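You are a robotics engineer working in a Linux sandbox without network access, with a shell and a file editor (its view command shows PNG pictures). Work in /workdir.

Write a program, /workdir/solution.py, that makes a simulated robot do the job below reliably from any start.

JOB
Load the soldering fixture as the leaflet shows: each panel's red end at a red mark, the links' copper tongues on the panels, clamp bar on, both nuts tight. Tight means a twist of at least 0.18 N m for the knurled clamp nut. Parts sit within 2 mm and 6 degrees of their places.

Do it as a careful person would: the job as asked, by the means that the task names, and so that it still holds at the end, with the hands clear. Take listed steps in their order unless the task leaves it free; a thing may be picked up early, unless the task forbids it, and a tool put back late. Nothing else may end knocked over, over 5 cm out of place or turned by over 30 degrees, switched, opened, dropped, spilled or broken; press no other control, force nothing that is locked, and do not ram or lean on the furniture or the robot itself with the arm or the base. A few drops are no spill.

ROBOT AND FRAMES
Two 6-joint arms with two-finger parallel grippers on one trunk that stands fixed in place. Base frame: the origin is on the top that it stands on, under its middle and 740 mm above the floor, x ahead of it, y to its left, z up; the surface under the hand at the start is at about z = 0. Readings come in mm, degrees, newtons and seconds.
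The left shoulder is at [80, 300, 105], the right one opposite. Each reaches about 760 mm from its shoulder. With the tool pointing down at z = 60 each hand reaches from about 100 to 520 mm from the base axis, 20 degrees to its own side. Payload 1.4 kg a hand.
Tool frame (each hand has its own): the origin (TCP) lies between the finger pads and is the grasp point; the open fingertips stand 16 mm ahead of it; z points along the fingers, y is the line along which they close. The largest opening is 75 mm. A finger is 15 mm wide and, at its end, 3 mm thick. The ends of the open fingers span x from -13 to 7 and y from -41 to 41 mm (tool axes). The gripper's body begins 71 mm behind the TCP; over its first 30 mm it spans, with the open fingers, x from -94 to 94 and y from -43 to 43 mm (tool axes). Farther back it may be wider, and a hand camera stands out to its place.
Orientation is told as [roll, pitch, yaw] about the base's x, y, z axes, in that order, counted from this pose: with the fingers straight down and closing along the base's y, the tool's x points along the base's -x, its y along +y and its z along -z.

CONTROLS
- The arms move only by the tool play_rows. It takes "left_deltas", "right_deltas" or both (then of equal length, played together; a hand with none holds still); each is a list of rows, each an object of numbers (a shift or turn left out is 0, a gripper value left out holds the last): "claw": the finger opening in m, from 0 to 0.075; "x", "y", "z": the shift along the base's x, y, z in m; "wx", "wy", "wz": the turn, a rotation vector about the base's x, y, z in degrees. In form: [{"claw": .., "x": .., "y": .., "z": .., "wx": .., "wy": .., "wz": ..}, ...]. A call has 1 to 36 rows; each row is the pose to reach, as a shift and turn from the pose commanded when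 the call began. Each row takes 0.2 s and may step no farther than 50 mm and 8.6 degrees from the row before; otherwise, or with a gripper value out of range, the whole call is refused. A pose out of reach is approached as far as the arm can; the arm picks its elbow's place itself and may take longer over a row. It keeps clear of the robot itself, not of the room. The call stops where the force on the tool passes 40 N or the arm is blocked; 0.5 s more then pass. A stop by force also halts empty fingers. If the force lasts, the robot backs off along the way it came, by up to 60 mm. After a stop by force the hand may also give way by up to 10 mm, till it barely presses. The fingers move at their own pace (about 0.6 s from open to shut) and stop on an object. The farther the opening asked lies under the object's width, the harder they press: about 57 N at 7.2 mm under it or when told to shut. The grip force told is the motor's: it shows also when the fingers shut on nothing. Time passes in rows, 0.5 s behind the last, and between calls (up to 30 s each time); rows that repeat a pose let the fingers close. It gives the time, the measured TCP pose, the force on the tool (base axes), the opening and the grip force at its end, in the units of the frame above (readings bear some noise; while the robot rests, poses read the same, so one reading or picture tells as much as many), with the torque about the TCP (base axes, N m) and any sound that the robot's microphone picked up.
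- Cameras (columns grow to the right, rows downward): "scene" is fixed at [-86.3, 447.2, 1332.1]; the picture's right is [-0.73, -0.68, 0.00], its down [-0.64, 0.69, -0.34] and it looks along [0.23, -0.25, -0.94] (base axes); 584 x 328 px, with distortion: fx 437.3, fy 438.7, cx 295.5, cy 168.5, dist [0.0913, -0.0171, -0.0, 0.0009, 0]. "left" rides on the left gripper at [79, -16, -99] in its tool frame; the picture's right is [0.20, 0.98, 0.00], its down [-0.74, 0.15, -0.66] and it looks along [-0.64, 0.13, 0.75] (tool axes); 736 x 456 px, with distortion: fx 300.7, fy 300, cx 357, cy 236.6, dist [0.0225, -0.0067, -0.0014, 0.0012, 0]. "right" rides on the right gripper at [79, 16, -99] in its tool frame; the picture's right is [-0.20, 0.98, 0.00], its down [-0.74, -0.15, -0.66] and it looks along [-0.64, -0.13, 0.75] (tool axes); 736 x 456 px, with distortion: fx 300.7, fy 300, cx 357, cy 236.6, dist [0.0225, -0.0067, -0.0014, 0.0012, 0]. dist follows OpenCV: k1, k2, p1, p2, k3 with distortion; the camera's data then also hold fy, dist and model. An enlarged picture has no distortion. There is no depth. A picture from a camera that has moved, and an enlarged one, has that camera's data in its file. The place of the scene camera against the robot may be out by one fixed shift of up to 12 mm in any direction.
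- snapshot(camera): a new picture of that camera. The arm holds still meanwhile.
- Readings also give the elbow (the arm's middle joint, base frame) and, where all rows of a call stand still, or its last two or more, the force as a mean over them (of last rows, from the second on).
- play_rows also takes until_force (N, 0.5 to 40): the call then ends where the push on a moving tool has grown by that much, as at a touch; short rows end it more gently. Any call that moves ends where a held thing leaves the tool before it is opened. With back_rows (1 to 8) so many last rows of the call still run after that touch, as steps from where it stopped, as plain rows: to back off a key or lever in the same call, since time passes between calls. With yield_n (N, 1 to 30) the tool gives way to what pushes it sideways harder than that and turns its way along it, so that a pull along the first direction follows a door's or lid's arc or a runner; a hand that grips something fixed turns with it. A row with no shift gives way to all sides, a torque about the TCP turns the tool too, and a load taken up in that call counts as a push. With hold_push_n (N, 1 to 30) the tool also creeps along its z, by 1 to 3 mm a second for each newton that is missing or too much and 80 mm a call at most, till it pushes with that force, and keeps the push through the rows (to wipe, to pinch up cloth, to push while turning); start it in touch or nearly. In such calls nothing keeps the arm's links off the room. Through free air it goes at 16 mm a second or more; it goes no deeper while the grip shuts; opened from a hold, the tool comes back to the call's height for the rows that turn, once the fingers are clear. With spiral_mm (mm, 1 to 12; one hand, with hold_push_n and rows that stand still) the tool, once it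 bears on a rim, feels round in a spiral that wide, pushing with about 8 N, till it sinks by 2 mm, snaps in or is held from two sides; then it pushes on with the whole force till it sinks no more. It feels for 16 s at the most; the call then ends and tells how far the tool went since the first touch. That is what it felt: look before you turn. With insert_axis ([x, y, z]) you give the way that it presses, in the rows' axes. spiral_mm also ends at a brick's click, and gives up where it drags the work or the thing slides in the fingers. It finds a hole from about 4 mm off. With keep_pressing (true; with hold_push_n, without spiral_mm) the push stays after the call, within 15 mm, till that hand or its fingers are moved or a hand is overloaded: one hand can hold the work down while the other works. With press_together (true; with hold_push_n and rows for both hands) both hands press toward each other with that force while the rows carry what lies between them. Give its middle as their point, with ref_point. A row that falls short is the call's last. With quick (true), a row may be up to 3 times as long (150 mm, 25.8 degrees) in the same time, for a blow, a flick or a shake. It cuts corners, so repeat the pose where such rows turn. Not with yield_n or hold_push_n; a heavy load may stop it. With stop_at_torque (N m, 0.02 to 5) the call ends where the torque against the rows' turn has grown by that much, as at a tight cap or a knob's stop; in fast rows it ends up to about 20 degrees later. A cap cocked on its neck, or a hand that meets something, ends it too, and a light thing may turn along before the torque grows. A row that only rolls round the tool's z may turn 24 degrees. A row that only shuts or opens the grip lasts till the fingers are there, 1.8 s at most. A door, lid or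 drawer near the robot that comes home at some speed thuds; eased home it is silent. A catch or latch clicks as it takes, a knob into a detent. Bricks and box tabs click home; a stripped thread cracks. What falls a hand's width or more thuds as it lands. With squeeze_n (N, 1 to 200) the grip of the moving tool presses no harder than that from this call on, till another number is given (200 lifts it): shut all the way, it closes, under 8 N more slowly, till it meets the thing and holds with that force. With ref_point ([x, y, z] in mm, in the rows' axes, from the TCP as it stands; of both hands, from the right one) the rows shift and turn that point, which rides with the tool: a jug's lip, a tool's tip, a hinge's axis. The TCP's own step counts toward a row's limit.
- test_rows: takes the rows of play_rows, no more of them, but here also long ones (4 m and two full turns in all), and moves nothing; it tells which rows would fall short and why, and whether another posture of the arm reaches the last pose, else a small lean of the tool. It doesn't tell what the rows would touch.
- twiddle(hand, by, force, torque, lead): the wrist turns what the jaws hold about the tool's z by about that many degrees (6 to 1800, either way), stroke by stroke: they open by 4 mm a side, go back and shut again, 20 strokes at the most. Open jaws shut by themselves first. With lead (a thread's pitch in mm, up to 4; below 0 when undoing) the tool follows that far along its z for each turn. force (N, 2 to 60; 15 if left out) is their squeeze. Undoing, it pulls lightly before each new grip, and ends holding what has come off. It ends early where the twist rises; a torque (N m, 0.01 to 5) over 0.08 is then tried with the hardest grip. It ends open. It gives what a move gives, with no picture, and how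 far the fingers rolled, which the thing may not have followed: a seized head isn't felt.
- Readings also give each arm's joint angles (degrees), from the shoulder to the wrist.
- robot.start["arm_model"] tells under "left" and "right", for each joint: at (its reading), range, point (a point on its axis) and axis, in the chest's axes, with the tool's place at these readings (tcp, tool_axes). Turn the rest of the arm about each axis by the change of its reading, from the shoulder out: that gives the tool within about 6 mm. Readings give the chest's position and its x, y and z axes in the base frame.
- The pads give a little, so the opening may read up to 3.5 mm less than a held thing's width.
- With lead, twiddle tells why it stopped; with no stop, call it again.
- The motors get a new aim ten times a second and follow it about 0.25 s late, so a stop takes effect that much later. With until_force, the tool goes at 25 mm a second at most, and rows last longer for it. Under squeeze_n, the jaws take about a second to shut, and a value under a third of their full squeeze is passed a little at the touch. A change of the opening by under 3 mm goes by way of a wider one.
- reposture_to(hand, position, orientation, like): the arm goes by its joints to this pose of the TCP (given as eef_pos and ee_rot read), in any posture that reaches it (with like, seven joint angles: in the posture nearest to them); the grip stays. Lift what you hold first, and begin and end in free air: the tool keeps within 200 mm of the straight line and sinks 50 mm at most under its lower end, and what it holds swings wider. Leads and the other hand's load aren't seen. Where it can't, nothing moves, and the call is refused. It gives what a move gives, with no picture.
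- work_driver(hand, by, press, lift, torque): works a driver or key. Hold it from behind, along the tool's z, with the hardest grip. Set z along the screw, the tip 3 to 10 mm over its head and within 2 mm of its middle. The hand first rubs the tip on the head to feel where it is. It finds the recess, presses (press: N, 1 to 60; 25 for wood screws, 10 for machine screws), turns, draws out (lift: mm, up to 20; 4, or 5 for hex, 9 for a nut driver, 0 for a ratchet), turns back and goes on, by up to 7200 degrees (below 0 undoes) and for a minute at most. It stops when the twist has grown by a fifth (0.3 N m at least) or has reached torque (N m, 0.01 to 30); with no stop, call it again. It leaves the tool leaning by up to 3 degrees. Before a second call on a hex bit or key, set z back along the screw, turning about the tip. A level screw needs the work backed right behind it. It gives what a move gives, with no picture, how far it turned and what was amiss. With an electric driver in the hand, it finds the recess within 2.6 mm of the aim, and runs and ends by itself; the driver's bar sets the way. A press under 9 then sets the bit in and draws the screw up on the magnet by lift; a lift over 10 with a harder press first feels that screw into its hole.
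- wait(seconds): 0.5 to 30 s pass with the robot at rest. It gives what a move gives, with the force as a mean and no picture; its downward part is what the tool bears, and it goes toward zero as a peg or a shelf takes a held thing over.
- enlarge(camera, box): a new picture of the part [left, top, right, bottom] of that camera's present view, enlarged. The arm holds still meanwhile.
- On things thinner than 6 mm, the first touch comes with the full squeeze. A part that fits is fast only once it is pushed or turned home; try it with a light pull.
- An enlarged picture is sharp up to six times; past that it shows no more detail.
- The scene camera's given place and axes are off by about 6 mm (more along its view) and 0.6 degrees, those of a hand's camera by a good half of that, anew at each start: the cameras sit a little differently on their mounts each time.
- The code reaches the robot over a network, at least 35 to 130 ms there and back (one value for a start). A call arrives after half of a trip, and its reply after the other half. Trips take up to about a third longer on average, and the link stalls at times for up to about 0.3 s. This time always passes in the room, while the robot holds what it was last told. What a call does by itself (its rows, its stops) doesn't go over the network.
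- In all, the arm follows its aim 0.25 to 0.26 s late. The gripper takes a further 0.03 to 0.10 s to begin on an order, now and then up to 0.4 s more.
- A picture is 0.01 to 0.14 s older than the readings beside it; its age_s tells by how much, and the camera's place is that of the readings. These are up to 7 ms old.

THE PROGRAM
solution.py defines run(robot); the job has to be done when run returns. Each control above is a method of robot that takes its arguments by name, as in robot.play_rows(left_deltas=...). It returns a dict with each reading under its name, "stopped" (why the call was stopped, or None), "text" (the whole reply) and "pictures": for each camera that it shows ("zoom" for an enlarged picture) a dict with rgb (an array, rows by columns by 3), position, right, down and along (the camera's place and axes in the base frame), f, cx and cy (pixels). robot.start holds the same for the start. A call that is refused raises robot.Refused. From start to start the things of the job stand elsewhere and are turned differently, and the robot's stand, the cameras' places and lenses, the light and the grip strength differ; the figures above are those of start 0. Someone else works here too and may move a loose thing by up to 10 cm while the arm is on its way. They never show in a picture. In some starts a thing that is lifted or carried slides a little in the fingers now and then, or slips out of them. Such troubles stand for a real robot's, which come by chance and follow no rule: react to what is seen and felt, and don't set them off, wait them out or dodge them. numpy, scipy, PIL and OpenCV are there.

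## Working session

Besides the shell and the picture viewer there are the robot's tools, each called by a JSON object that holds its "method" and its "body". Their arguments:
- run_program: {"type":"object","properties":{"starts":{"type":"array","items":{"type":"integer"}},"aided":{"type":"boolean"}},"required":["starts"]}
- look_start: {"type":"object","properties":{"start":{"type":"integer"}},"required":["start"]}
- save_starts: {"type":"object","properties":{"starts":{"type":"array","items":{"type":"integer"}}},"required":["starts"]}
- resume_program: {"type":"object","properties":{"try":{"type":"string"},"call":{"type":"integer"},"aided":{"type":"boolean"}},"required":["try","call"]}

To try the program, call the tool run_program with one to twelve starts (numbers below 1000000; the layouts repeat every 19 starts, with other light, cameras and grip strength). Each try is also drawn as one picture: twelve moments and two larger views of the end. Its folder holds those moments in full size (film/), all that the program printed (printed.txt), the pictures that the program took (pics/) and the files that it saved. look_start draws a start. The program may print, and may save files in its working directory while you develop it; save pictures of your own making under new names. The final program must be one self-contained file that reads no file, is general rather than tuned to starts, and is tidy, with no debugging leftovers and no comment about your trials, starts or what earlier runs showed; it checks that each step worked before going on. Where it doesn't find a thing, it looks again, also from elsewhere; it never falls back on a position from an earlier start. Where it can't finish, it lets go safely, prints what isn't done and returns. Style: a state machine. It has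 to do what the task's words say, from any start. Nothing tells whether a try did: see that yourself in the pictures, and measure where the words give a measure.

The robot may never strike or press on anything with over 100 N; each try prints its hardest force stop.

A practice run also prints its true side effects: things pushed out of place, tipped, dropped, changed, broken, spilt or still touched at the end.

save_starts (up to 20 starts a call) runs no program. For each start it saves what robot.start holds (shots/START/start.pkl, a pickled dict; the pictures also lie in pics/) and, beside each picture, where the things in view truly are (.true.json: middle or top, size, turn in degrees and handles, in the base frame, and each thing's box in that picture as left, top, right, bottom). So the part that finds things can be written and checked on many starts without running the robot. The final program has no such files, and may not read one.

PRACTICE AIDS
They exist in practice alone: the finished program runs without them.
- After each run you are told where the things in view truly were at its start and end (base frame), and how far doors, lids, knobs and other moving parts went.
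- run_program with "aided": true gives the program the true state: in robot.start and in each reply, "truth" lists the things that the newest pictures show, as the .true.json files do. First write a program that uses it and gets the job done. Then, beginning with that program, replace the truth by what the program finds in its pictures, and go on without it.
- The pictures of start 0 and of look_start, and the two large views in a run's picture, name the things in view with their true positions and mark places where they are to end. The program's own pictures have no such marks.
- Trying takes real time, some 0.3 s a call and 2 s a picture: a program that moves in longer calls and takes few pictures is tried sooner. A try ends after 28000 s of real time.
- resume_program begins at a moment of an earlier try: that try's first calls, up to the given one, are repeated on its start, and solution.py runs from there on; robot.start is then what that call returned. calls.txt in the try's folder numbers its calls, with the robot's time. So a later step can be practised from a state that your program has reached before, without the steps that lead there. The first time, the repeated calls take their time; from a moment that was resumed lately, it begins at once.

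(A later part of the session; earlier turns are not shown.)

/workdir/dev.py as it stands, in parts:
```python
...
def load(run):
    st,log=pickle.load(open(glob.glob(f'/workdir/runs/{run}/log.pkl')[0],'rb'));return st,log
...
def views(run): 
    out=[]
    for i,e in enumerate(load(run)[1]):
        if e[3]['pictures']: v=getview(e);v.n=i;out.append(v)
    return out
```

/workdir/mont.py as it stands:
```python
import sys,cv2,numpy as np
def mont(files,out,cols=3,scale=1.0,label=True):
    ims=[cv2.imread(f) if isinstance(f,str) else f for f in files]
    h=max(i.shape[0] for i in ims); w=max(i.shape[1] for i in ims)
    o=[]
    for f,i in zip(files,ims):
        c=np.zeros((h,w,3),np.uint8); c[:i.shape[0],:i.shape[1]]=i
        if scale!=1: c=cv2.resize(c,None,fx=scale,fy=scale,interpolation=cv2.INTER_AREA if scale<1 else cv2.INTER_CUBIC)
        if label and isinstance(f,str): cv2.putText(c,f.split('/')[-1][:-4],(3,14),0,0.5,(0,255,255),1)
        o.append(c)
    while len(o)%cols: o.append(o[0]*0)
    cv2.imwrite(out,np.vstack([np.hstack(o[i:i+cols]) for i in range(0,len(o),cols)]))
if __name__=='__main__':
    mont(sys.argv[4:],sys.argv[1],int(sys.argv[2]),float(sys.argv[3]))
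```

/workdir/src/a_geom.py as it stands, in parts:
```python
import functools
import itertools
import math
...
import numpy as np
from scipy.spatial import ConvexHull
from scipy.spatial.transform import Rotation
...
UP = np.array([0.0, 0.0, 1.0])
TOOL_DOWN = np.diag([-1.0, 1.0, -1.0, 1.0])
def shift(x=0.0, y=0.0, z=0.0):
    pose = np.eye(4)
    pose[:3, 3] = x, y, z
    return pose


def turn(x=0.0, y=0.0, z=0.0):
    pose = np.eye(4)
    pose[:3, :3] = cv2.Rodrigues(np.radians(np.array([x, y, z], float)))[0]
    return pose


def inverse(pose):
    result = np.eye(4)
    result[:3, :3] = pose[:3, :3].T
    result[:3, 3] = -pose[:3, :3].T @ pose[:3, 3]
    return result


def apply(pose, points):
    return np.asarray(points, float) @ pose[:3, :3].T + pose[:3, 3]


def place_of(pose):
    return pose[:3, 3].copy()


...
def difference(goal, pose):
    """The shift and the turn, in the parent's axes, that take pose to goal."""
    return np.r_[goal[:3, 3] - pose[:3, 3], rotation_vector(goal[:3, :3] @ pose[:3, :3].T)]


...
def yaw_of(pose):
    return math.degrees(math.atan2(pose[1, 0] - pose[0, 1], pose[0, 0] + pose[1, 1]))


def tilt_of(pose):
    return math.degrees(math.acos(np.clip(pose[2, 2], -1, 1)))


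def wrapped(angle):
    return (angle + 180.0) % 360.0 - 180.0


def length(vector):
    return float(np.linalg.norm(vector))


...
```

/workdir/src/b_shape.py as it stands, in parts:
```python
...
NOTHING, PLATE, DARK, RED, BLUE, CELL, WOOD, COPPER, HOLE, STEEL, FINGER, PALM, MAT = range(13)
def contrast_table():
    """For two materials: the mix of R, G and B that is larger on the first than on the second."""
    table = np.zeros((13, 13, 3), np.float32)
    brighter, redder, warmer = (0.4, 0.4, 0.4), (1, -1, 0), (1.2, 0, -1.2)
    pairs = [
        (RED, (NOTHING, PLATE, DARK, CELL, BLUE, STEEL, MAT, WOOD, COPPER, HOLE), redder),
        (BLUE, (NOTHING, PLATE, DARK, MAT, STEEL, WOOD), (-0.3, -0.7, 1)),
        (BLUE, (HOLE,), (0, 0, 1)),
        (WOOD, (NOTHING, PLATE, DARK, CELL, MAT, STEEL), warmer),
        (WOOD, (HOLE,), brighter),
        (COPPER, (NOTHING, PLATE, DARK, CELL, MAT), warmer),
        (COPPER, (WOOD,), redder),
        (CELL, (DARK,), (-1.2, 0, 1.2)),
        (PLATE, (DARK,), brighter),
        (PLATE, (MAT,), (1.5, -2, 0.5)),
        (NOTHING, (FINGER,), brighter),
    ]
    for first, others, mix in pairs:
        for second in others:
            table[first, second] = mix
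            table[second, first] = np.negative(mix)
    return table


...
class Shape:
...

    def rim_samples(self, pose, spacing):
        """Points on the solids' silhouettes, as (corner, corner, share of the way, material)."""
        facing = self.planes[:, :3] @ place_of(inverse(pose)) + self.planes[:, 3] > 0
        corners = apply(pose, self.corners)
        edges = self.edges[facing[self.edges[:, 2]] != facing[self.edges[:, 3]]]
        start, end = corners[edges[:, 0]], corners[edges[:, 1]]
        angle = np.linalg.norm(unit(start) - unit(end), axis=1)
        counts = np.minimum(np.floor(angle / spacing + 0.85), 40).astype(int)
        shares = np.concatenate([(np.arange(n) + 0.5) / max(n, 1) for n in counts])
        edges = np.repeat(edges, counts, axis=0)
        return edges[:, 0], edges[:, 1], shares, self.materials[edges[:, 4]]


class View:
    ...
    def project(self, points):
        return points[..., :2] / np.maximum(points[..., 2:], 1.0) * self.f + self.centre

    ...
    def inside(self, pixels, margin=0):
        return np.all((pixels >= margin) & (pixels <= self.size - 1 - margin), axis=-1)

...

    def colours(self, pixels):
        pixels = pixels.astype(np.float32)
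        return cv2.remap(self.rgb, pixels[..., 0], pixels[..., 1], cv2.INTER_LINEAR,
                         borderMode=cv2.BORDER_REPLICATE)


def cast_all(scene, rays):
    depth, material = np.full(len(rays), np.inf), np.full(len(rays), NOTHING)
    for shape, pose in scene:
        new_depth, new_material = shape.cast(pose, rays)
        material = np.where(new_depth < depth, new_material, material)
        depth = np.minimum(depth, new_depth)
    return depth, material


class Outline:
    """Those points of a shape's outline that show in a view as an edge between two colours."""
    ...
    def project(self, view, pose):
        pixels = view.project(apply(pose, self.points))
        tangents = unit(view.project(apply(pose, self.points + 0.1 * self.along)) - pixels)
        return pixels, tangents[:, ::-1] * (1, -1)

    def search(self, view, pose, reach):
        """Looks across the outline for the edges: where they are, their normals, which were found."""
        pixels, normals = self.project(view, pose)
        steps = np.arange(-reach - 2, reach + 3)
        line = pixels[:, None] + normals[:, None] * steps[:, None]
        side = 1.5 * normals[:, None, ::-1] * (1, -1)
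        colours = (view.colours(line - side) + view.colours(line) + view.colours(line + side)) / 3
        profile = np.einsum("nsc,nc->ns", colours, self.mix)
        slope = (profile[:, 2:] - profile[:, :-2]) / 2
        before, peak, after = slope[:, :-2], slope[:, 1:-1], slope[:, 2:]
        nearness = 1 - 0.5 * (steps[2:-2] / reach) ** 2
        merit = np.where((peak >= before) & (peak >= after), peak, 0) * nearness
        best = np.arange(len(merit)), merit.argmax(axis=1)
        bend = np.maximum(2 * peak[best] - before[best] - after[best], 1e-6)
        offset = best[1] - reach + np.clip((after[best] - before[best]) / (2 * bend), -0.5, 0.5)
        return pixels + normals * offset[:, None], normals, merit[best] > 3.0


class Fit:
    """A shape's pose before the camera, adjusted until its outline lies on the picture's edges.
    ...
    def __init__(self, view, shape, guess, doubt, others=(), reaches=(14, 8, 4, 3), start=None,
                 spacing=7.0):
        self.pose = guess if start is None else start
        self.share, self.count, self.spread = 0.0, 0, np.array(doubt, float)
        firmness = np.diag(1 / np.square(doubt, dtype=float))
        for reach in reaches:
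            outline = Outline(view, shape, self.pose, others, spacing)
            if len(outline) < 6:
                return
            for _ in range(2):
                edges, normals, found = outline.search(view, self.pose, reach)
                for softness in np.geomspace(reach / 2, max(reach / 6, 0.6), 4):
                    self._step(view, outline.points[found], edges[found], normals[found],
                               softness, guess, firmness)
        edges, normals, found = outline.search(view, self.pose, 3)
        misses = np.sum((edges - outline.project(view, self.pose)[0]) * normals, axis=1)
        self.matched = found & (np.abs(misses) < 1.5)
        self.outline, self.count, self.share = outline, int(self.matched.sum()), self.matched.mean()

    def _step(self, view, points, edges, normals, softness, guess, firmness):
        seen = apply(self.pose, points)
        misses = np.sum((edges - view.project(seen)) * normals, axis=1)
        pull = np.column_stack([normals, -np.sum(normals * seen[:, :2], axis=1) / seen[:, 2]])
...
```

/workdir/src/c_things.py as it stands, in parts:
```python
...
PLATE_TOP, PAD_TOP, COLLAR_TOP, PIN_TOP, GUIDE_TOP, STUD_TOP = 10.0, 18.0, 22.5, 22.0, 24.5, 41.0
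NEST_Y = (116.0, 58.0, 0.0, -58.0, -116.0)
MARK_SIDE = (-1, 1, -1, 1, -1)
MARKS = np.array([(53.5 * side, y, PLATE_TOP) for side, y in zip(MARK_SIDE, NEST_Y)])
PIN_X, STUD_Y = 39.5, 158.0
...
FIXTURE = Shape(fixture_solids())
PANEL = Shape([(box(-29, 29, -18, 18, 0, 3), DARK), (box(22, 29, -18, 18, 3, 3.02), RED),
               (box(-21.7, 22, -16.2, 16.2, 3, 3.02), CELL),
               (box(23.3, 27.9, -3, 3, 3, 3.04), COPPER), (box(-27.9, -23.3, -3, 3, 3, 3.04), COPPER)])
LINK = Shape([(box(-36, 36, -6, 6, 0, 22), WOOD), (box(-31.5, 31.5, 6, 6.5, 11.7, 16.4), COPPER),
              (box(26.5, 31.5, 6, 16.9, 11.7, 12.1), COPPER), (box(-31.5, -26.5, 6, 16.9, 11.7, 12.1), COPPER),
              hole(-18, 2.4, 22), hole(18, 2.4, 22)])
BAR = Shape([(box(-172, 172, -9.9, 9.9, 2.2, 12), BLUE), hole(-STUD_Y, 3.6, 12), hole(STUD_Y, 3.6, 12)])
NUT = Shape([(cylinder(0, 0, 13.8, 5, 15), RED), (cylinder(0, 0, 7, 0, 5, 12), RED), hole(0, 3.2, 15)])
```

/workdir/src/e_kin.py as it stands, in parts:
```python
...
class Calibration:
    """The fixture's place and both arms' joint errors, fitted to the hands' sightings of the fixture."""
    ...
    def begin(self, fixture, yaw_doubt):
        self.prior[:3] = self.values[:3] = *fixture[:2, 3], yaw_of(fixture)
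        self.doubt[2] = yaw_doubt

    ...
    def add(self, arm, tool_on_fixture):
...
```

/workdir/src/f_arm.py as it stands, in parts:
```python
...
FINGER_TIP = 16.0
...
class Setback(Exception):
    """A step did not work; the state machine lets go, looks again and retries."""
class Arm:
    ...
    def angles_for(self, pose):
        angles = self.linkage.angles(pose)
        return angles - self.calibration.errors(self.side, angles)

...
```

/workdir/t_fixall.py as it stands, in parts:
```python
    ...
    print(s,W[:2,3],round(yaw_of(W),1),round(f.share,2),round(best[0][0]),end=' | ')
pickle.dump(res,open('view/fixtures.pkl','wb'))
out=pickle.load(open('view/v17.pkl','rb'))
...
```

View /workdir/view/m.png

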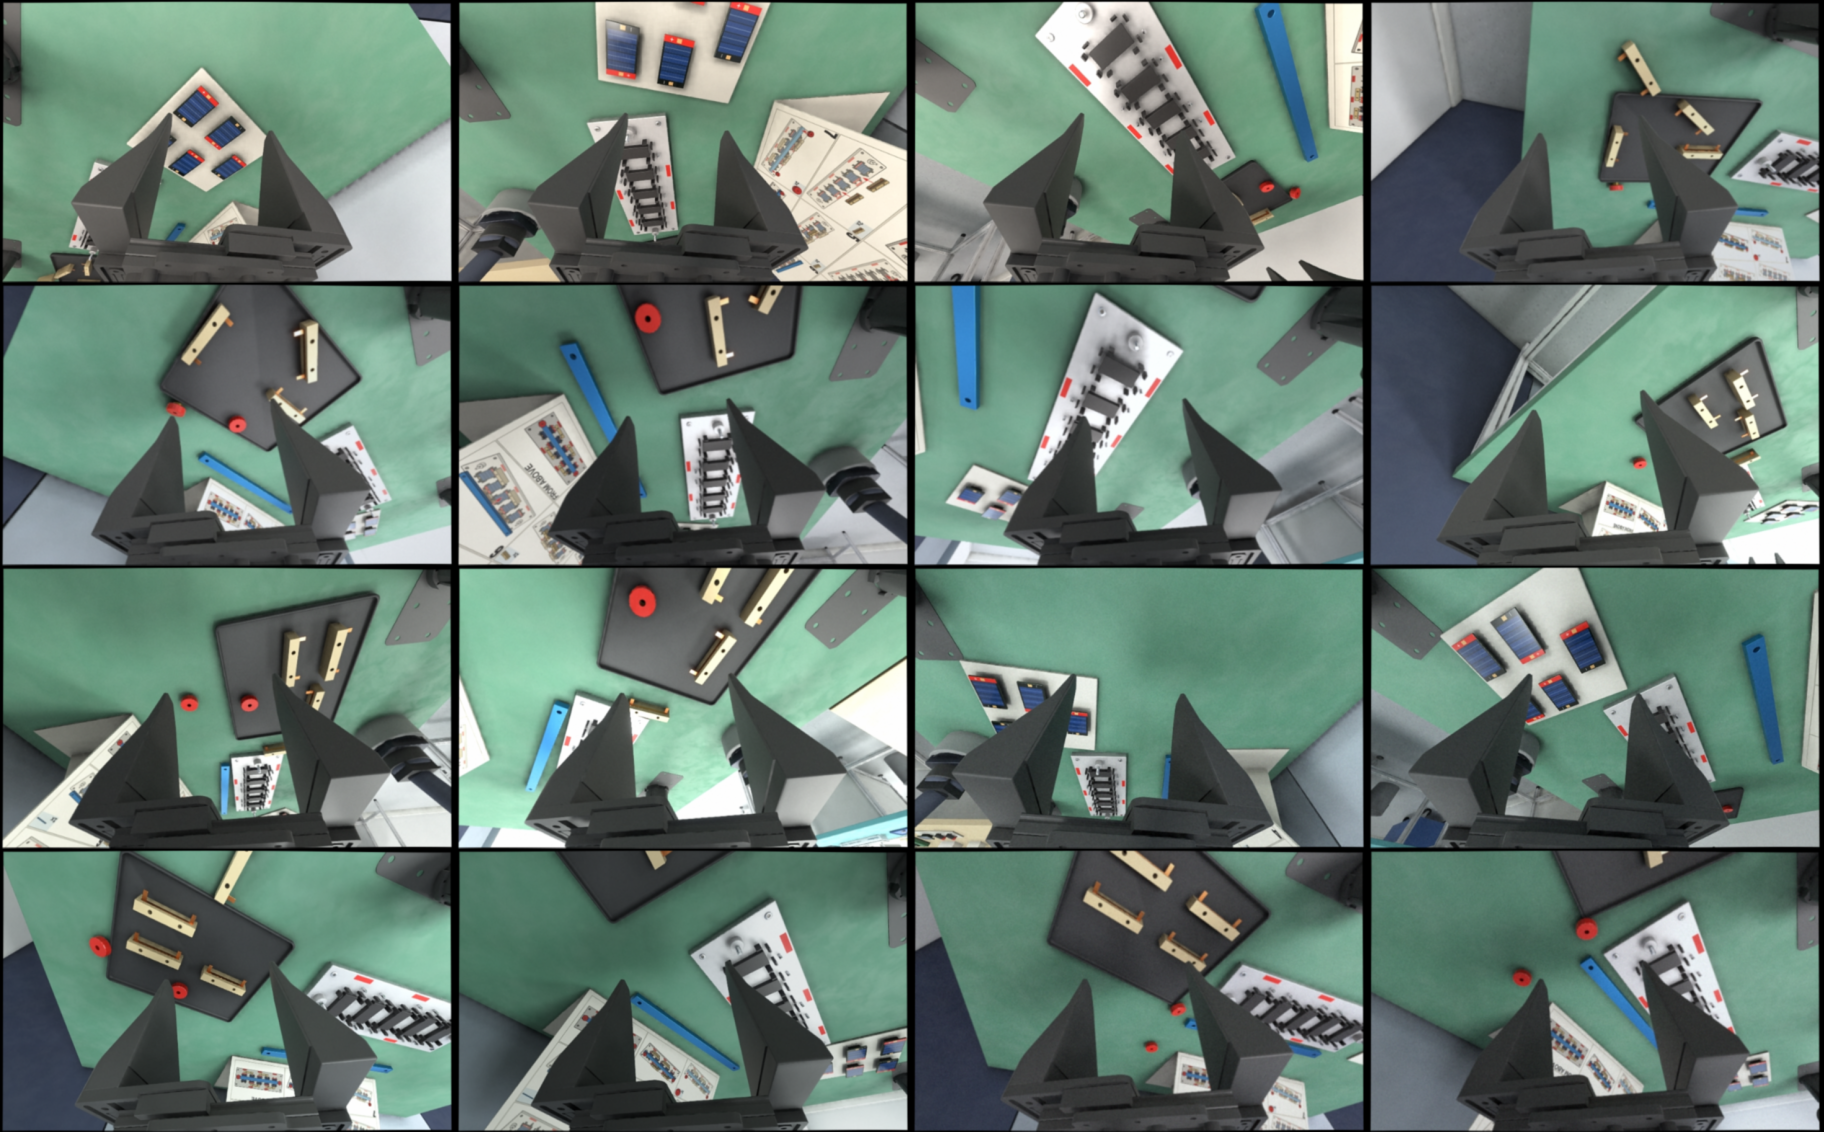

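```bash
cd /workdir; python3 - <<'E'
s=open('src/b_shape.py').read()
s=s.replace("        (NOTHING, (FINGER,), brighter),\n","        (MAT, (DARK,), brighter),\n        (NOTHING, (DARK, FINGER), brighter),\n")
s=s.replace('''def cast_all(scene, rays):''','''def paint_of(rgb):
    """Names the material of each colour, where the colour alone tells it."""
    r, g, b = np.moveaxis(rgb, -1, 0)
    bluish = (b - r > 0.2 * b + 8) & (b > g + 4)
    tests = {
        RED: (r - g > 35) & (g - b < 0.25 * (r - g)),
        WOOD: (r - b > 0.14 * r + 4) & (r > g - 3) & (g - b > 0.55 * (r - b)),
        BLUE: bluish & (g - r > 0.36 * (b - r)),
        CELL: bluish,
        MAT: (g - r > 0.12 * g + 3) & (g - b > 0.04 * g),
        DARK: (r + g + b < 330) & (np.ptp(rgb, axis=-1) < 16),
    }
    return np.select(list(tests.values()), list(tests), NOTHING).astype(np.uint8)


def cast_all(scene, rays):''')
s=s.replace('''        self.share, self.count, self.spread = 0.0, 0, np.array(doubt, float)''','''        self.share, self.count, self.merit, self.spread = 0.0, 0, -math.inf, np.array(doubt, float)''')
s=s.replace('''self.matched.mean()

''','''self.matched.mean()
        surprise = np.sum((difference(inverse(guess) @ self.pose, np.eye(4)) / doubt) ** 2)
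        self.merit = self.count - 2.0 * (len(outline) - self.count) - surprise

''')
s=s.replace('''    def search(self, view, pose, reach):''','''    def best_shift(self, view, pose, shifts, width):
        """Which of these shifts (camera axes) lays the outline best on edges, and how well."""
        normals = self.project(view, pose)[1] * width
        pixels = view.project(apply(pose, self.points) + shifts[:, None])
        step = np.sum((view.colours(pixels + normals) - view.colours(pixels - normals)) * self.mix, axis=2)
        merits = np.tanh(step / 40).mean(axis=1)
        return shifts[merits.argmax()], merits.max()

    def search(self, view, pose, reach):''')
s=s.replace('''    def colours(self, pixels):''','''    def pixels(self, points):
        return self.project(apply(inverse(self.pose), points))

    def ground(self, pixels, height):
        """The points of the base frame at this height that show at these pixels."""
        rays, eye = self.rays(pixels) @ self.pose[:3, :3].T, place_of(self.pose)
        return eye + rays * (height - eye[2]) / np.minimum(rays[..., 2:], -1e-3)

    @functools.cached_property
    def paint(self):
        return paint_of(self.rgb)

    def colours(self, pixels):''')
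open('src/b_shape.py','w').write(s)
E
cat > src/d_find.py <<'E'
# ----------------------------------------------------------------------------------------------
# Finding things in a view.
# ----------------------------------------------------------------------------------------------

WORK_AREA = np.array([(20.0, -820.0), (560.0, 820.0)])


def locate(view, shape, guesses, doubt, others=(), span=0.0, finalists=2):
    """The best fit of a shape near any of the guesses; fit.world is its pose in the base frame.

    others: (shape, pose) of what may hide it or lie behind it. span: how far round to search.
    """
    to_camera = inverse(view.pose)
    others = view.fingers + [(other, to_camera @ pose) for other, pose in others]
    steps = np.linspace(-span, span, 2 * round(span / 2.5) + 1)
    shifts = np.array(list(itertools.product(steps, steps, [0.0]))) @ to_camera[:3, :3].T
    starts = []
    for guess in guesses:
        guess = to_camera @ guess
        outline = Outline(view, shape, guess, others, spacing=9)
        if len(outline) >= 6:
            scale = view.f / np.median(apply(guess, outline.points)[:, 2])
            offset, merit = outline.best_shift(view, guess, shifts, max(1.5 * scale, 1.5))
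            starts.append((merit, scale, guess, shift(*offset) @ guess))
    fits = []
    for _, scale, guess, start in sorted(starts, key=lambda entry: -entry[0])[:finalists]:
        reaches = [round(max(mm * scale, least)) for mm, least in ((4, 6), (2, 4), (1, 3), (0, 3))]
        fit = Fit(view, shape, guess, doubt, others, reaches, start, spacing=np.clip(2.5 * scale, 3, 7))
        fit.world = view.pose @ fit.pose
        fits.append(fit)
    return max(fits, key=lambda fit: fit.merit, default=None)


def good(fit, share=0.7, count=25):
    return fit is not None and fit.share >= share and fit.count >= count


def patches(view, material, height):
    """Patches of a material's colour in the work area, as (pose, length, width) at that height."""
    mask = (view.paint == material).astype(np.uint8)
    gap = max(3, round(view.f / 70))
    mask = cv2.morphologyEx(mask, cv2.MORPH_CLOSE, np.ones((gap, gap), np.uint8))
    mask = cv2.morphologyEx(mask, cv2.MORPH_OPEN, np.ones((2, 2), np.uint8))
    for contour in cv2.findContours(mask, cv2.RETR_EXTERNAL, cv2.CHAIN_APPROX_SIMPLE)[0]:
        points = view.ground(contour[:, 0], height)[:, :2]
        (x, y), (long, short), yaw = cv2.minAreaRect(points.astype(np.float32))
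        if long < short:
            long, short, yaw = short, long, yaw + 90
        if cv2.contourArea(contour) > 20 and np.all((WORK_AREA[0] < (x, y)) & ((x, y) < WORK_AREA[1])):
            yield shift(x, y) @ turn(z=yaw), long, short


def find_fixture(view, angle_doubt):
    """Looks for two or more red marks that lie as the fixture's do, and fits the fixture there."""
    spots = np.array([place_of(pose)[:2] for pose, long, short in patches(view, RED, PLATE_TOP)
                      if 22 < long < 44 and short < 16])
    guesses = []
    for (a, b), (m, n) in itertools.product(itertools.combinations(spots, 2),
                                            itertools.permutations(MARKS[:, :2], 2)):
        if abs(length(b - a) / length(n - m) - 1) < 0.1:
            yaw = math.degrees(math.atan2(*(b - a)[::-1]) - math.atan2(*(n - m)[::-1]))
            guess = shift(*(a + b) / 2) @ turn(z=yaw) @ shift(*-(m + n) / 2)
            if all(length(difference(guess, other)) > 8 for other in guesses):
                guesses.append(guess)
    fit = locate(view, FIXTURE, guesses, (15, 15, 12, angle_doubt, angle_doubt, 4), span=5, finalists=3)
    return fit if good(fit, 0.75, 150) else None


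def panel_guesses(view):
    for pose, long, short in patches(view, CELL, 14):
        if 25 < long < 62 and 15 < short < 46:
            yield [pose @ turn(z=yaw) @ shift(z=11) for yaw in (0, 90, 180, 270)]
    for pose, long, short in patches(view, RED, 14):
        if 26 < long < 46 and short < 14:
            yield [pose @ turn(z=yaw) @ shift(x=-25.5, z=11) for yaw in (90, 270)]


def link_guesses(view):
    for pose, long, short in patches(view, WOOD, 14):
        if 45 < long < 125 and 7 < short < 60:
            yield [pose @ turn(z=yaw + skew) @ shift(z=3) for yaw in (0, 180) for skew in (-9, 0, 9)]


def bar_guesses(view):
    for pose, long, short in patches(view, BLUE, 8):
        if 90 < long < 420 and 14 < short < 60:
            yield [pose @ shift(x=end * (long / 2 - 174)) for end in (-1, 1)]


def nut_guesses(view):
    for pose, long, short in patches(view, RED, 12):
        if 22 < long < 60 and 18 < short < 38:
            yield [pose @ shift(z=2)]


class Kind:
    """A sort of part: how it looks, and how it is held."""

    def __init__(self, name, shape, guesses, tilt_doubt):
        self.name, self.shape, self.guesses, self.tilt_doubt = name, shape, guesses, tilt_doubt

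    def find(self, view):
        fits = [locate(view, self.shape, guesses, (10, 10, 8, self.tilt_doubt, self.tilt_doubt, 10),
                       span=10, finalists=4) for guesses in self.guesses(view)]
        found = []
        for fit in sorted(filter(good, fits), key=lambda fit: -fit.merit):
            if fit.spread[:2].max() < 6 and all(length(difference(fit.world, other.world)[:2]) > 20
                                                for other in found):
                found.append(fit)
        return found


PANELS = Kind("panel", PANEL, panel_guesses, 3)
LINKS = Kind("link", LINK, link_guesses, 3)
BARS = Kind("clamp bar", BAR, bar_guesses, 2)
NUTS = Kind("nut", NUT, nut_guesses, 12)
KINDS = PANELS, LINKS, BARS, NUTS
E
cat > t_find.py <<'E'
from dev import *
FX=pickle.load(open('view/fixtures.pkl','rb'))
for s in (4,6,10,11,0,8):
    V=views(f'006_start{s}');T={}
    for v in V:
        for t in v.truth: T[tuple(t['centre'])]=t
    T=[t for t in T.values() if t['name'].split()[-1] in('panel','link','bar','nut')];hits=[[] for t in T];t0=time.time();fx=[]
    for v in V[1:]:
        f=find_fixture(v,3)
        if f: fx.append((v.side[0],difference(f.world,FX[s]).round()[[0,1,5]].tolist(),round(float(f.share),2)))
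        for k in KINDS:
            for f in k.find(v):
                d=[length(place_of(f.world)[:2]-t['centre'][:2]) if t['name'].endswith(k.name) else 999 for t in T];i=np.argmin(d)
                dy=wrapped(yaw_of(f.world)-T[i]['yaw']-180) if k in(PANELS,LINKS) else 0
                if d[i]>30 or abs(dy)>12: print('  FALSE',s,v.n,k.name,place_of(f.world),round(d[i]),round(dy),round(f.share,2),f.count)
                else: hits[i].append(f'{d[i]:.0f}')
    print(s,round(time.time()-t0,1),fx,' '.join(t['name'].split()[-1][0]+':'+','.join(h) for t,h in zip(T,hits)))
E
python3 t_find.py
```

```text
  FALSE 4 8 clamp bar [438.51 -86.25 -26.3 ] 36 0 1.0 107
  FALSE 4 13 link [ 219.14 -347.04   -2.01] 7 -177 0.79 73
  FALSE 4 17 clamp bar [435.27 -79.14   5.59] 43 0 1.0 56
4 6.0 [('l', [-10.0, -5.0, 4.0], 0.98), ('l', [-21.0, 18.0, 4.0], 0.98), ('r', [-21.0, 7.0, 3.0], 0.86), ('r', [-23.0, 24.0, 3.0], 0.93)] p:18 p:18 p:14 p:19,16 p:10,19 l:19 l:21,11,15 l:20,16 b:12,22 n:9,18 n: l:17
  FALSE 6 12 link [ 187.51 -237.91   -6.53] 37 2 0.95 72
  FALSE 6 12 link [ 134.56 -244.88   -0.24] 52 3 0.84 42
  FALSE 6 18 link [ 193.58 -109.39    5.05] 12 -177 0.76 77
6 3.7 [('l', [8.0, 23.0, 3.0], 0.98), ('l', [3.0, -1.0, 3.0], 0.95), ('l', [-14.0, -12.0, 3.0], 0.95)] p: p: p: p: p: l: l:20 l:25,14 l:17,27 b:23,19,25,22 n:9,21 n:5
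10 5.0 [('l', [-10.0, 14.0, -0.0], 0.96), ('l', [-6.0, 12.0, -0.0], 0.97), ('r', [-12.0, 14.0, 1.0], 0.93), ('r', [-13.0, -55.0, -179.0], 0.96), ('r', [-8.0, -1.0, 1.0], 0.93)] p:13,5,4 p:2,9 p:11,4,4 p:2,7 p:3,3 l:2 l:9 l:10 l:10 b:4,10 n:9 n:10
11 5.3 [('r', [26.0, 13.0, -1.0], 0.92), ('r', [21.0, 11.0, -1.0], 0.87), ('r', [18.0, -49.0, 179.0], 0.96), ('r', [18.0, 5.0, -1.0], 0.93)] p:12,6,17 p:17 p:8,19 p:9,19 p:12,22 l:8 l:8 b:11,4,3 n:3 n:3 l:9 l:8
0 6.1 [('l', [9.0, -116.0, -0.0], 0.77), ('l', [8.0, 53.0, 180.0], 0.97), ('r', [-7.0, 1.0, 2.0], 0.92), ('r', [-1.0, 7.0, 2.0], 0.91)] p:2 p:1,3 p:3 p:3 l:12,2 l:16,18,10,2 l:4 l:5 b:1,10,14,14 n:8 n:6 p:2,4
8 7.8 [('l', [-17.0, 10.0, -1.0], 0.97), ('l', [-6.0, 7.0, -2.0], 0.99), ('r', [-5.0, -8.0, -0.0], 0.87), ('r', [-3.0, -3.0, -0.0], 0.97), ('r', [-4.0, 1.0, -0.0], 0.97)] p:15,11,13 p:10,9 p:10,11 p:7,9 p:9,9 l:16 l:6 b:2,3,4 n:6,5 n:6 l:4 l:4
```

```bash
cd /workdir; python3 - <<'E'
s=open('src/a_geom.py').read()
s=s.replace("import functools\n","import dataclasses\nimport enum\nimport functools\n").replace("from scipy.spatial import ConvexHull","from scipy.optimize import linear_sum_assignment\nfrom scipy.spatial import ConvexHull")
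open('src/a_geom.py','w').write(s)

s=open('src/b_shape.py').read()
s=s.replace('''    def rim_samples(self''','''    def distance(self, points):
        """Roughly how far the nearest of these points (own frame) is outside the shape."""
        heights = self.planes[:, :3] @ points.T + self.planes[:, 3:]
        return float(np.maximum.reduceat(heights, self.first_planes).min())

    def rim_samples(self''')
open('src/b_shape.py','w').write(s)

s=open('src/d_find.py').read()
s=s.replace('''def find_fixture(view, angle_doubt):
    """Looks for two or more red marks that lie as the fixture's do, and fits the fixture there."""''','''def find_fixture(view, angle_doubt, near=None):
    """Fits the fixture where red marks lie as its own do: near a known pose, or else wholly in view."""''')
s=s.replace('''    fit = locate(view, FIXTURE, guesses, (15, 15, 12, angle_doubt, angle_doubt, 4), span=5, finalists=3)
''','''    if near is None:
        guesses = [guess for guess in guesses if view.inside(view.pixels(apply(guess, MARKS)), 10).all()]
    else:
        guesses = [near] + [guess for guess in guesses if length(difference(guess, near)) < 50]
    fit = locate(view, FIXTURE, guesses, (15, 15, 12, angle_doubt, angle_doubt, 4), span=10, finalists=5)
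''')
s=s[:s.index('class Kind:')]+'''@dataclasses.dataclass(eq=False)
class Kind:
    """A sort of part: how it looks, how it is held and how it goes into its place."""
    name: str
    shape: Shape
    guesses: object      # gives, for a view, lists of poses at which one may lie
    tilt_doubt: float
    width: float         # between the fingers
    opening: float       # of the fingers as they come down round it
    tip_height: float    # of the fingertips over its underside, in the grip
    squeeze: float
    entry: float         # how far over its seat it first meets a guide, pin or stud
    span: float          # from its middle to what has to line up with the fixture
    twins: tuple         # turns about z after which it is the same

    @property
    def height(self):
        return self.shape.corners[:, 2].max()

    @property
    def radius(self):
        return np.linalg.norm(self.shape.corners[:, :2], axis=1).max()

    def find(self, view, others):
        doubt = (10, 10, 8, self.tilt_doubt, self.tilt_doubt, 10)
        fits = [locate(view, self.shape, guesses, doubt, others, span=10, finalists=4)
                for guesses in self.guesses(view)]
        found = []
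        for fit in sorted(filter(good, fits), key=lambda fit: -fit.merit):
            if fit.spread[:2].max() < 4 and all(length(difference(fit.world, other.world)[:2]) > 12
                                                for other in found):
                found.append(fit)
        return found


PANELS = Kind("panel", PANEL, panel_guesses, tilt_doubt=3, width=36, opening=50, tip_height=-3.5,
              squeeze=20, entry=GUIDE_TOP - PAD_TOP, span=25, twins=(0,))
LINKS = Kind("link", LINK, link_guesses, tilt_doubt=3, width=12, opening=28, tip_height=11,
             squeeze=30, entry=PIN_TOP - PLATE_TOP, span=18, twins=(0,))
BARS = Kind("clamp bar", BAR, bar_guesses, tilt_doubt=2, width=20, opening=36, tip_height=3,
            squeeze=200, entry=STUD_TOP - COLLAR_TOP, span=STUD_Y, twins=(0, 180))
NUTS = Kind("nut", NUT, nut_guesses, tilt_doubt=12, width=28, opening=42, tip_height=5,
            squeeze=25, entry=0, span=0, twins=tuple(range(0, 360, 15)))
KINDS = PANELS, LINKS, BARS, NUTS
'''
open('src/d_find.py','w').write(s)
E
cat > src/g_bench.py <<'E'
# ----------------------------------------------------------------------------------------------
# What is known of the bench: the fixture, its places, the loose parts and the free table.
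# ----------------------------------------------------------------------------------------------

GRID = 10.0
TABLE_CELLS = np.moveaxis(np.mgrid[0:560:GRID, -820:820:GRID, 0:1], 0, -1)[:, :, 0]
BAR_SEAT = PAD_TOP + 3
NUT_SEAT = BAR_SEAT + 12


@dataclasses.dataclass(eq=False)
class Place:
    name: str
    kind: Kind
    pose: np.ndarray     # in the fixture's frame
    filled: bool = False
    setbacks: int = 0


@dataclasses.dataclass(eq=False)
class Part:
    kind: Kind
    pose: np.ndarray     # in the base frame
    merit: float = 0.0
    rim: np.ndarray = None      # points of the tray's rim close by


def leaflet_places():
    """The places in the leaflet's order; a panel's +x end is red, a link's tongues point along +y."""
    places = [Place(f"panel {i + 1}", PANELS, shift(0, NEST_Y[i], PAD_TOP) @ turn(z=90 - 90 * MARK_SIDE[i]))
              for i in (0, 2, 4, 1, 3)]
    places += [Place(f"link between panels {i + 1} and {i + 2}", LINKS,
                     shift(-MARK_SIDE[i] * PIN_X, NEST_Y[i] - 29, PLATE_TOP) @ turn(z=-90 * MARK_SIDE[i]))
               for i in (0, 2, 1, 3)]
    places.append(Place("clamp bar", BARS, shift(z=BAR_SEAT) @ turn(z=90)))
    return places + [Place(f"nut beside panel {n}", NUTS, shift(0, y, NUT_SEAT))
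                     for n, y in ((1, STUD_Y), (5, -STUD_Y))]


class Bench:
    def __init__(self):
        self.calibration = Calibration()
        self.places = leaflet_places()
        self.parts = []
        self.bare = np.zeros(TABLE_CELLS.shape[:2], bool)

    @property
    def fixture(self):
        return self.calibration.fixture()

    def loaded(self, fixture, but=None):
        return [(place.kind.shape, fixture @ place.pose)
                for place in self.places if place.filled and place is not but]

    def loose(self, kind):
        return [part for part in self.parts if part.kind is kind]

    def open_places(self, kind):
        return [place for place in self.places if place.kind is kind and not place.filled]

    def sight_fixture(self, arm, view, others=(), expected=None):
        """The fixture's pose as this view has it; the sighting also refines the calibration."""
        guess = self.fixture if expected is None else expected
        for span in (5, 20):
            fit = locate(view, FIXTURE, [guess], (8, 8, 8, 1.5, 1.5, 1.5), [*self.loaded(guess), *others], span)
            trace("fixture", view, fit, guess)
            if good(fit, 0.65, 60):
                self.calibration.add(arm, inverse(arm.mount @ fit.pose))
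                return fit.world
        raise Setback("the fixture is not seen where it should be")

    def scan(self, view):
        """Notes the loose parts and the bare table that a view shows; gives the parts seen."""
        pixels = view.pixels(TABLE_CELLS)
        near = np.linalg.norm(TABLE_CELLS - place_of(view.pose), axis=2) < 2.2 * view.pose[2, 3]
        self.bare |= view.inside(pixels, 6) & near & (paint_of(view.colours(pixels)) == MAT)
        seen = []
        for kind in KINDS:
            homes = [place_of(self.fixture @ place.pose) for place in self.places
                     if place.kind is kind and place.filled]
            for fit in kind.find(view, ()) if self.open_places(kind) else ():
                if all(length(place_of(fit.world)[:2] - home[:2]) > 15 for home in homes):
                    seen.append(self.note(kind, fit, view))
        return seen

    def note(self, kind, fit, view):
        same = [part for part in self.loose(kind)
                if kind is BARS or length(difference(part.pose, fit.world)[:2]) < kind.width]
        part = same[0] if same else Part(kind, fit.world, -math.inf)
        self.parts = [other for other in self.parts if other not in same] + [part]
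        if fit.merit > 0.8 * part.merit or length(difference(part.pose, fit.world)[:2]) > 12:
            part.pose, part.merit = fit.world, fit.merit
            part.rim = tray_rim(view, fit.world)
        return part

    def clearance(self, points, but):
        """How far these points stay from the fixture, its load and the loose parts."""
        things = [(FIXTURE, self.fixture), *self.loaded(self.fixture)]
        things += [(part.kind.shape, part.pose) for part in self.parts if part is not but]
        return min(shape.distance(apply(inverse(pose), points)) for shape, pose in things)

    def free_spots(self, radius, but):
        """Points of the table with bare mat all round."""
        room = cv2.distanceTransform(np.pad(self.bare, 1).astype(np.uint8), cv2.DIST_L2, 5)[1:-1, 1:-1] * GRID
        spots = TABLE_CELLS[::2, ::2][room[::2, ::2] > radius]
        return [spot for spot in spots if self.clearance(np.array([spot + 5 * UP]), but) > radius]


def tray_rim(view, pose):
    """Points round a part at which the black tray borders on the green mat."""
    cells = np.moveaxis(np.mgrid[-44:45:2, -44:45:2, 8:9], 0, -1)[:, :, 0] + (*pose[:2, 3], 0)
    pixels = view.pixels(cells)
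    paint = paint_of(view.colours(pixels))
    hidden = np.isfinite(cast_all(view.fingers, view.rays(pixels.reshape(-1, 2)))[0]).reshape(paint.shape)
    hidden |= ~view.inside(pixels, 8)

    def near(mask):
        return cv2.dilate(mask.astype(np.uint8), np.ones((5, 5), np.uint8)) > 0

    return cells[(paint == DARK) & near(paint == MAT) & ~near(hidden)]
E
cat > src/h_plan.py <<'E'
# ----------------------------------------------------------------------------------------------
# Planning: which hand takes which part how, and whether it has to be put down on the way.
# ----------------------------------------------------------------------------------------------

CARRY_HEIGHT = STUD_TOP + 11       # of a carried part's underside
ROAMING_HEIGHT = 80.0              # of an empty hand's TCP
IMPOSSIBLE = 1e4


@dataclasses.dataclass(eq=False)
class Plan:
    arm: Arm
    part: Part
    grasp: np.ndarray    # the tool's pose in the part's frame
    goal: np.ndarray     # the part's pose at the end, in the base frame
    direct: bool         # whether the goal is the part's place, rather than a spot on the table
    cost: float


def strain(arm, part_pose, grasp):
    """How awkward it is to hold a part so and to lift it: 0 if easy, IMPOSSIBLE if it can't be done."""
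    tool = part_pose @ grasp
    lifted = shift(z=max(CARRY_HEIGHT - part_pose[2, 3], 10)) @ tool
    margin = min(arm.margin(tool) - 2, arm.margin(lifted))
    camera, wrist = apply(tool, [place_of(arm.given_mount), arm.linkage.wrist])[:, :2]
    room = min(length(camera - arm.linkage.base[:2]) - 85, length(wrist - arm.linkage.base[:2]) - 115,
               length(camera) - 75, length(wrist) - 95)
    if margin < 1 or room < 0:
        return IMPOSSIBLE
    return max(0.0, 8 - margin) + max(0.0, 30 - room) / 6


def grasps(kind, pose):
    """The ways to hold a part that lies so, as (grasp, cost). A leaning hand reaches farther."""
    tip = max(kind.tip_height, -pose[2, 3]) if pose[2, 3] > 7 or kind is not PANELS else 0.0
    yaws = range(0, 360, 15) if kind is NUTS else (0, 180)
    leans = (0,) if kind in (NUTS, BARS) or tip == 0 else (0, -14, 14)
    return [(turn(z=yaw) @ shift(z=tip + abs(lean) / 12) @ turn(y=lean) @ shift(z=FINGER_TIP) @ TOOL_DOWN,
             abs(lean) / 2) for yaw in yaws for lean in leans]


def crowding(bench, part, grasp):
    """The cost of what stands where the open fingers come down."""
    half = part.kind.opening / 2
    points = apply(part.pose @ grasp, [(x, side * (half + y), z) for side in (-1, 1) for y in (-3, 4)
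                                       for x, z in ((6, 16), (0, 16), (-6, 16), (6, 6), (-14, 6), (-24, -4))])
    room = bench.clearance(points, but=part)
    if part.rim is not None and len(part.rim):
        room = min(room, np.linalg.norm(points[:, None] - part.rim, axis=2).min() - 2)
    return 3 * max(0.0, 4 - room) ** 1.5


def ways_to_take(bench, arms, part, near_others=True):
    for (grasp, cost), arm in itertools.product(grasps(part.kind, part.pose), arms):
        cost += strain(arm, part.pose, grasp)
        if cost < IMPOSSIBLE:
            yield arm, grasp, cost + (crowding(bench, part, grasp) if near_others else 0)


def direct_plans(bench, part, place, ways):
    for (arm, grasp, cost), twin in itertools.product(ways, place.kind.twins):
        goal = bench.fixture @ place.pose @ turn(z=twin)
        cost += strain(arm, goal, grasp) + length((place_of(goal) - arm.linkage.base)[:2]) / 200
        if place.kind is NUTS:
            cost += abs(arm.angles_for(goal @ grasp)[5]) / 30
        if cost < IMPOSSIBLE:
            yield Plan(arm, part, grasp, goal, True, cost)


def cheapest(plans):
    return min(plans, key=lambda plan: plan.cost, default=None)


def relay_plan(bench, arms, part, place, ways):
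    """A move to a free spot of the table from which one of the hands can bring the part home."""
    kind, home = part.kind, bench.fixture @ place.pose
    if kind is NUTS:
        ways = [min((way for way in ways if way[0] is arm), key=lambda way: way[2])
                for arm in arms if any(way[0] is arm for way in ways)]
    finishes = [(arm, grasp, cost + min(strain(arm, home @ turn(z=twin), grasp) for twin in kind.twins))
                for arm in arms for grasp, cost in grasps(kind, np.eye(4))[::6 if kind is NUTS else 1]]
    finishes = [finish for finish in finishes if finish[2] < IMPOSSIBLE]

    def detour(spot):
        return (length(spot - place_of(part.pose)) + length(spot - place_of(home))) / 100

    best = None
    for spot in sorted(bench.free_spots(min(kind.radius, 40) + 12, but=part), key=detour):
        if best and best.cost < detour(spot) + 2:
            break
        for yaw in range(0, 360, 30):
            goal = shift(*spot) @ turn(z=yaw)
            first = cheapest(Plan(arm, part, grasp, goal, False, cost + strain(arm, goal, grasp))
                             for arm, grasp, cost in ways)
            if first and first.cost < IMPOSSIBLE and finishes:
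                first.cost += detour(spot) + min(cost + strain(arm, goal, grasp) for arm, grasp, cost in finishes)
                if first.cost < (best.cost if best else IMPOSSIBLE):
                    best = first
    return best


def choose_plan(bench, arms, place):
    """The next move for a place, sharing the parts out so that few need a second grip."""
    parts, places = bench.loose(place.kind), bench.open_places(place.kind)
    ways = [list(ways_to_take(bench, arms, part)) for part in parts]
    table = [[cheapest(direct_plans(bench, part, other, part_ways)) for part, part_ways in zip(parts, ways)]
             for other in places[:len(parts)]]
    costs = np.array([[min(plan.cost, 40) if plan else 40 for plan in row] for row in table])
    chosen = linear_sum_assignment(costs)[1][0]
    for i in sorted(range(len(parts)), key=lambda i: (i != chosen, costs[0, i])):
        plan = table[0][i] if costs[0, i] < 40 else relay_plan(bench, arms, parts[i], place, ways[i]) or table[0][i]
        if plan:
            return plan
    return None
E
cat > t_plan.py <<'E'
from dev import *
FX=pickle.load(open('view/fixtures.pkl','rb'))
class R: pass
for s in range(19):
    r=R();r.start=pickle.load(open(f'shots/{s}/start.pkl','rb'));b=Bench();b.calibration.begin(FX[s],1)
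    arms=[Arm(r,h,dict(r.start),b.calibration) for h in('left','right')]
    T={}
    for c in ['scene','left','right']:
        for t in json.load(open(f'shots/{s}/pics/000_{c}.true.json'))['things']: T[tuple(t['centre'])]=t
    b.bare[:]=True;C=TABLE_CELLS
    def block(W,sx,sy): 
        L=apply(inverse(W),C);b.bare[(abs(L[...,0])<sx/2+3)&(abs(L[...,1])<sy/2+3)]=False
    block(FX[s],119,355);block(shift(),100,100);block(shift(60,300),90,200);block(shift(60,-300),90,200)
    for t in T.values():
        W=shift(*t['centre'][:2],t['foot_top_z'][0])@turn(z=t['yaw']+180);block(W,*t['size'][:2])
        for k in KINDS:
            if t['name'].endswith(k.name): b.parts.append(Part(k,W))
    o='';t0=time.time()
    for pl in b.places:
        for _ in range(3):
            p=choose_plan(b,arms,pl)
            if p is None: o+='NONE';break
            o+=f"{p.arm.side[0].upper() if p.direct else p.arm.side[0]}{'/' if tilt_of(p.grasp@TOOL_DOWN)>1 else ''}{p.cost:.0f}"
            if p.direct: b.parts.remove(p.part);break
            p.part.pose=p.goal
        pl.filled=True;o+=' '
    print(s,round(FX[s][1,3]),o,round(time.time()-t0,1))
E
python3 t_plan.py
```

```text
0 58 L1 L2 L2 L1 L2 L2 R2 L/8 R2 L2 r5L2 R1  0.8
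1 -185 L2 L/13 R/12 L4 R/8 R2 R1 R/12 R16 R1 R2 R1  0.3Traceback (most recent call last):
  File "/workdir/t_plan.py", line 21, in <module>
    p=choose_plan(b,arms,pl)
  File "/workdir/src/h_plan.py", line 109, in choose_plan
    chosen = linear_sum_assignment(costs)[1][0]
             ~~~~~~~~~~~~~~~~~~~~~^^^^^^^
ValueError: expected a matrix (2-D array), got a 1 array
```

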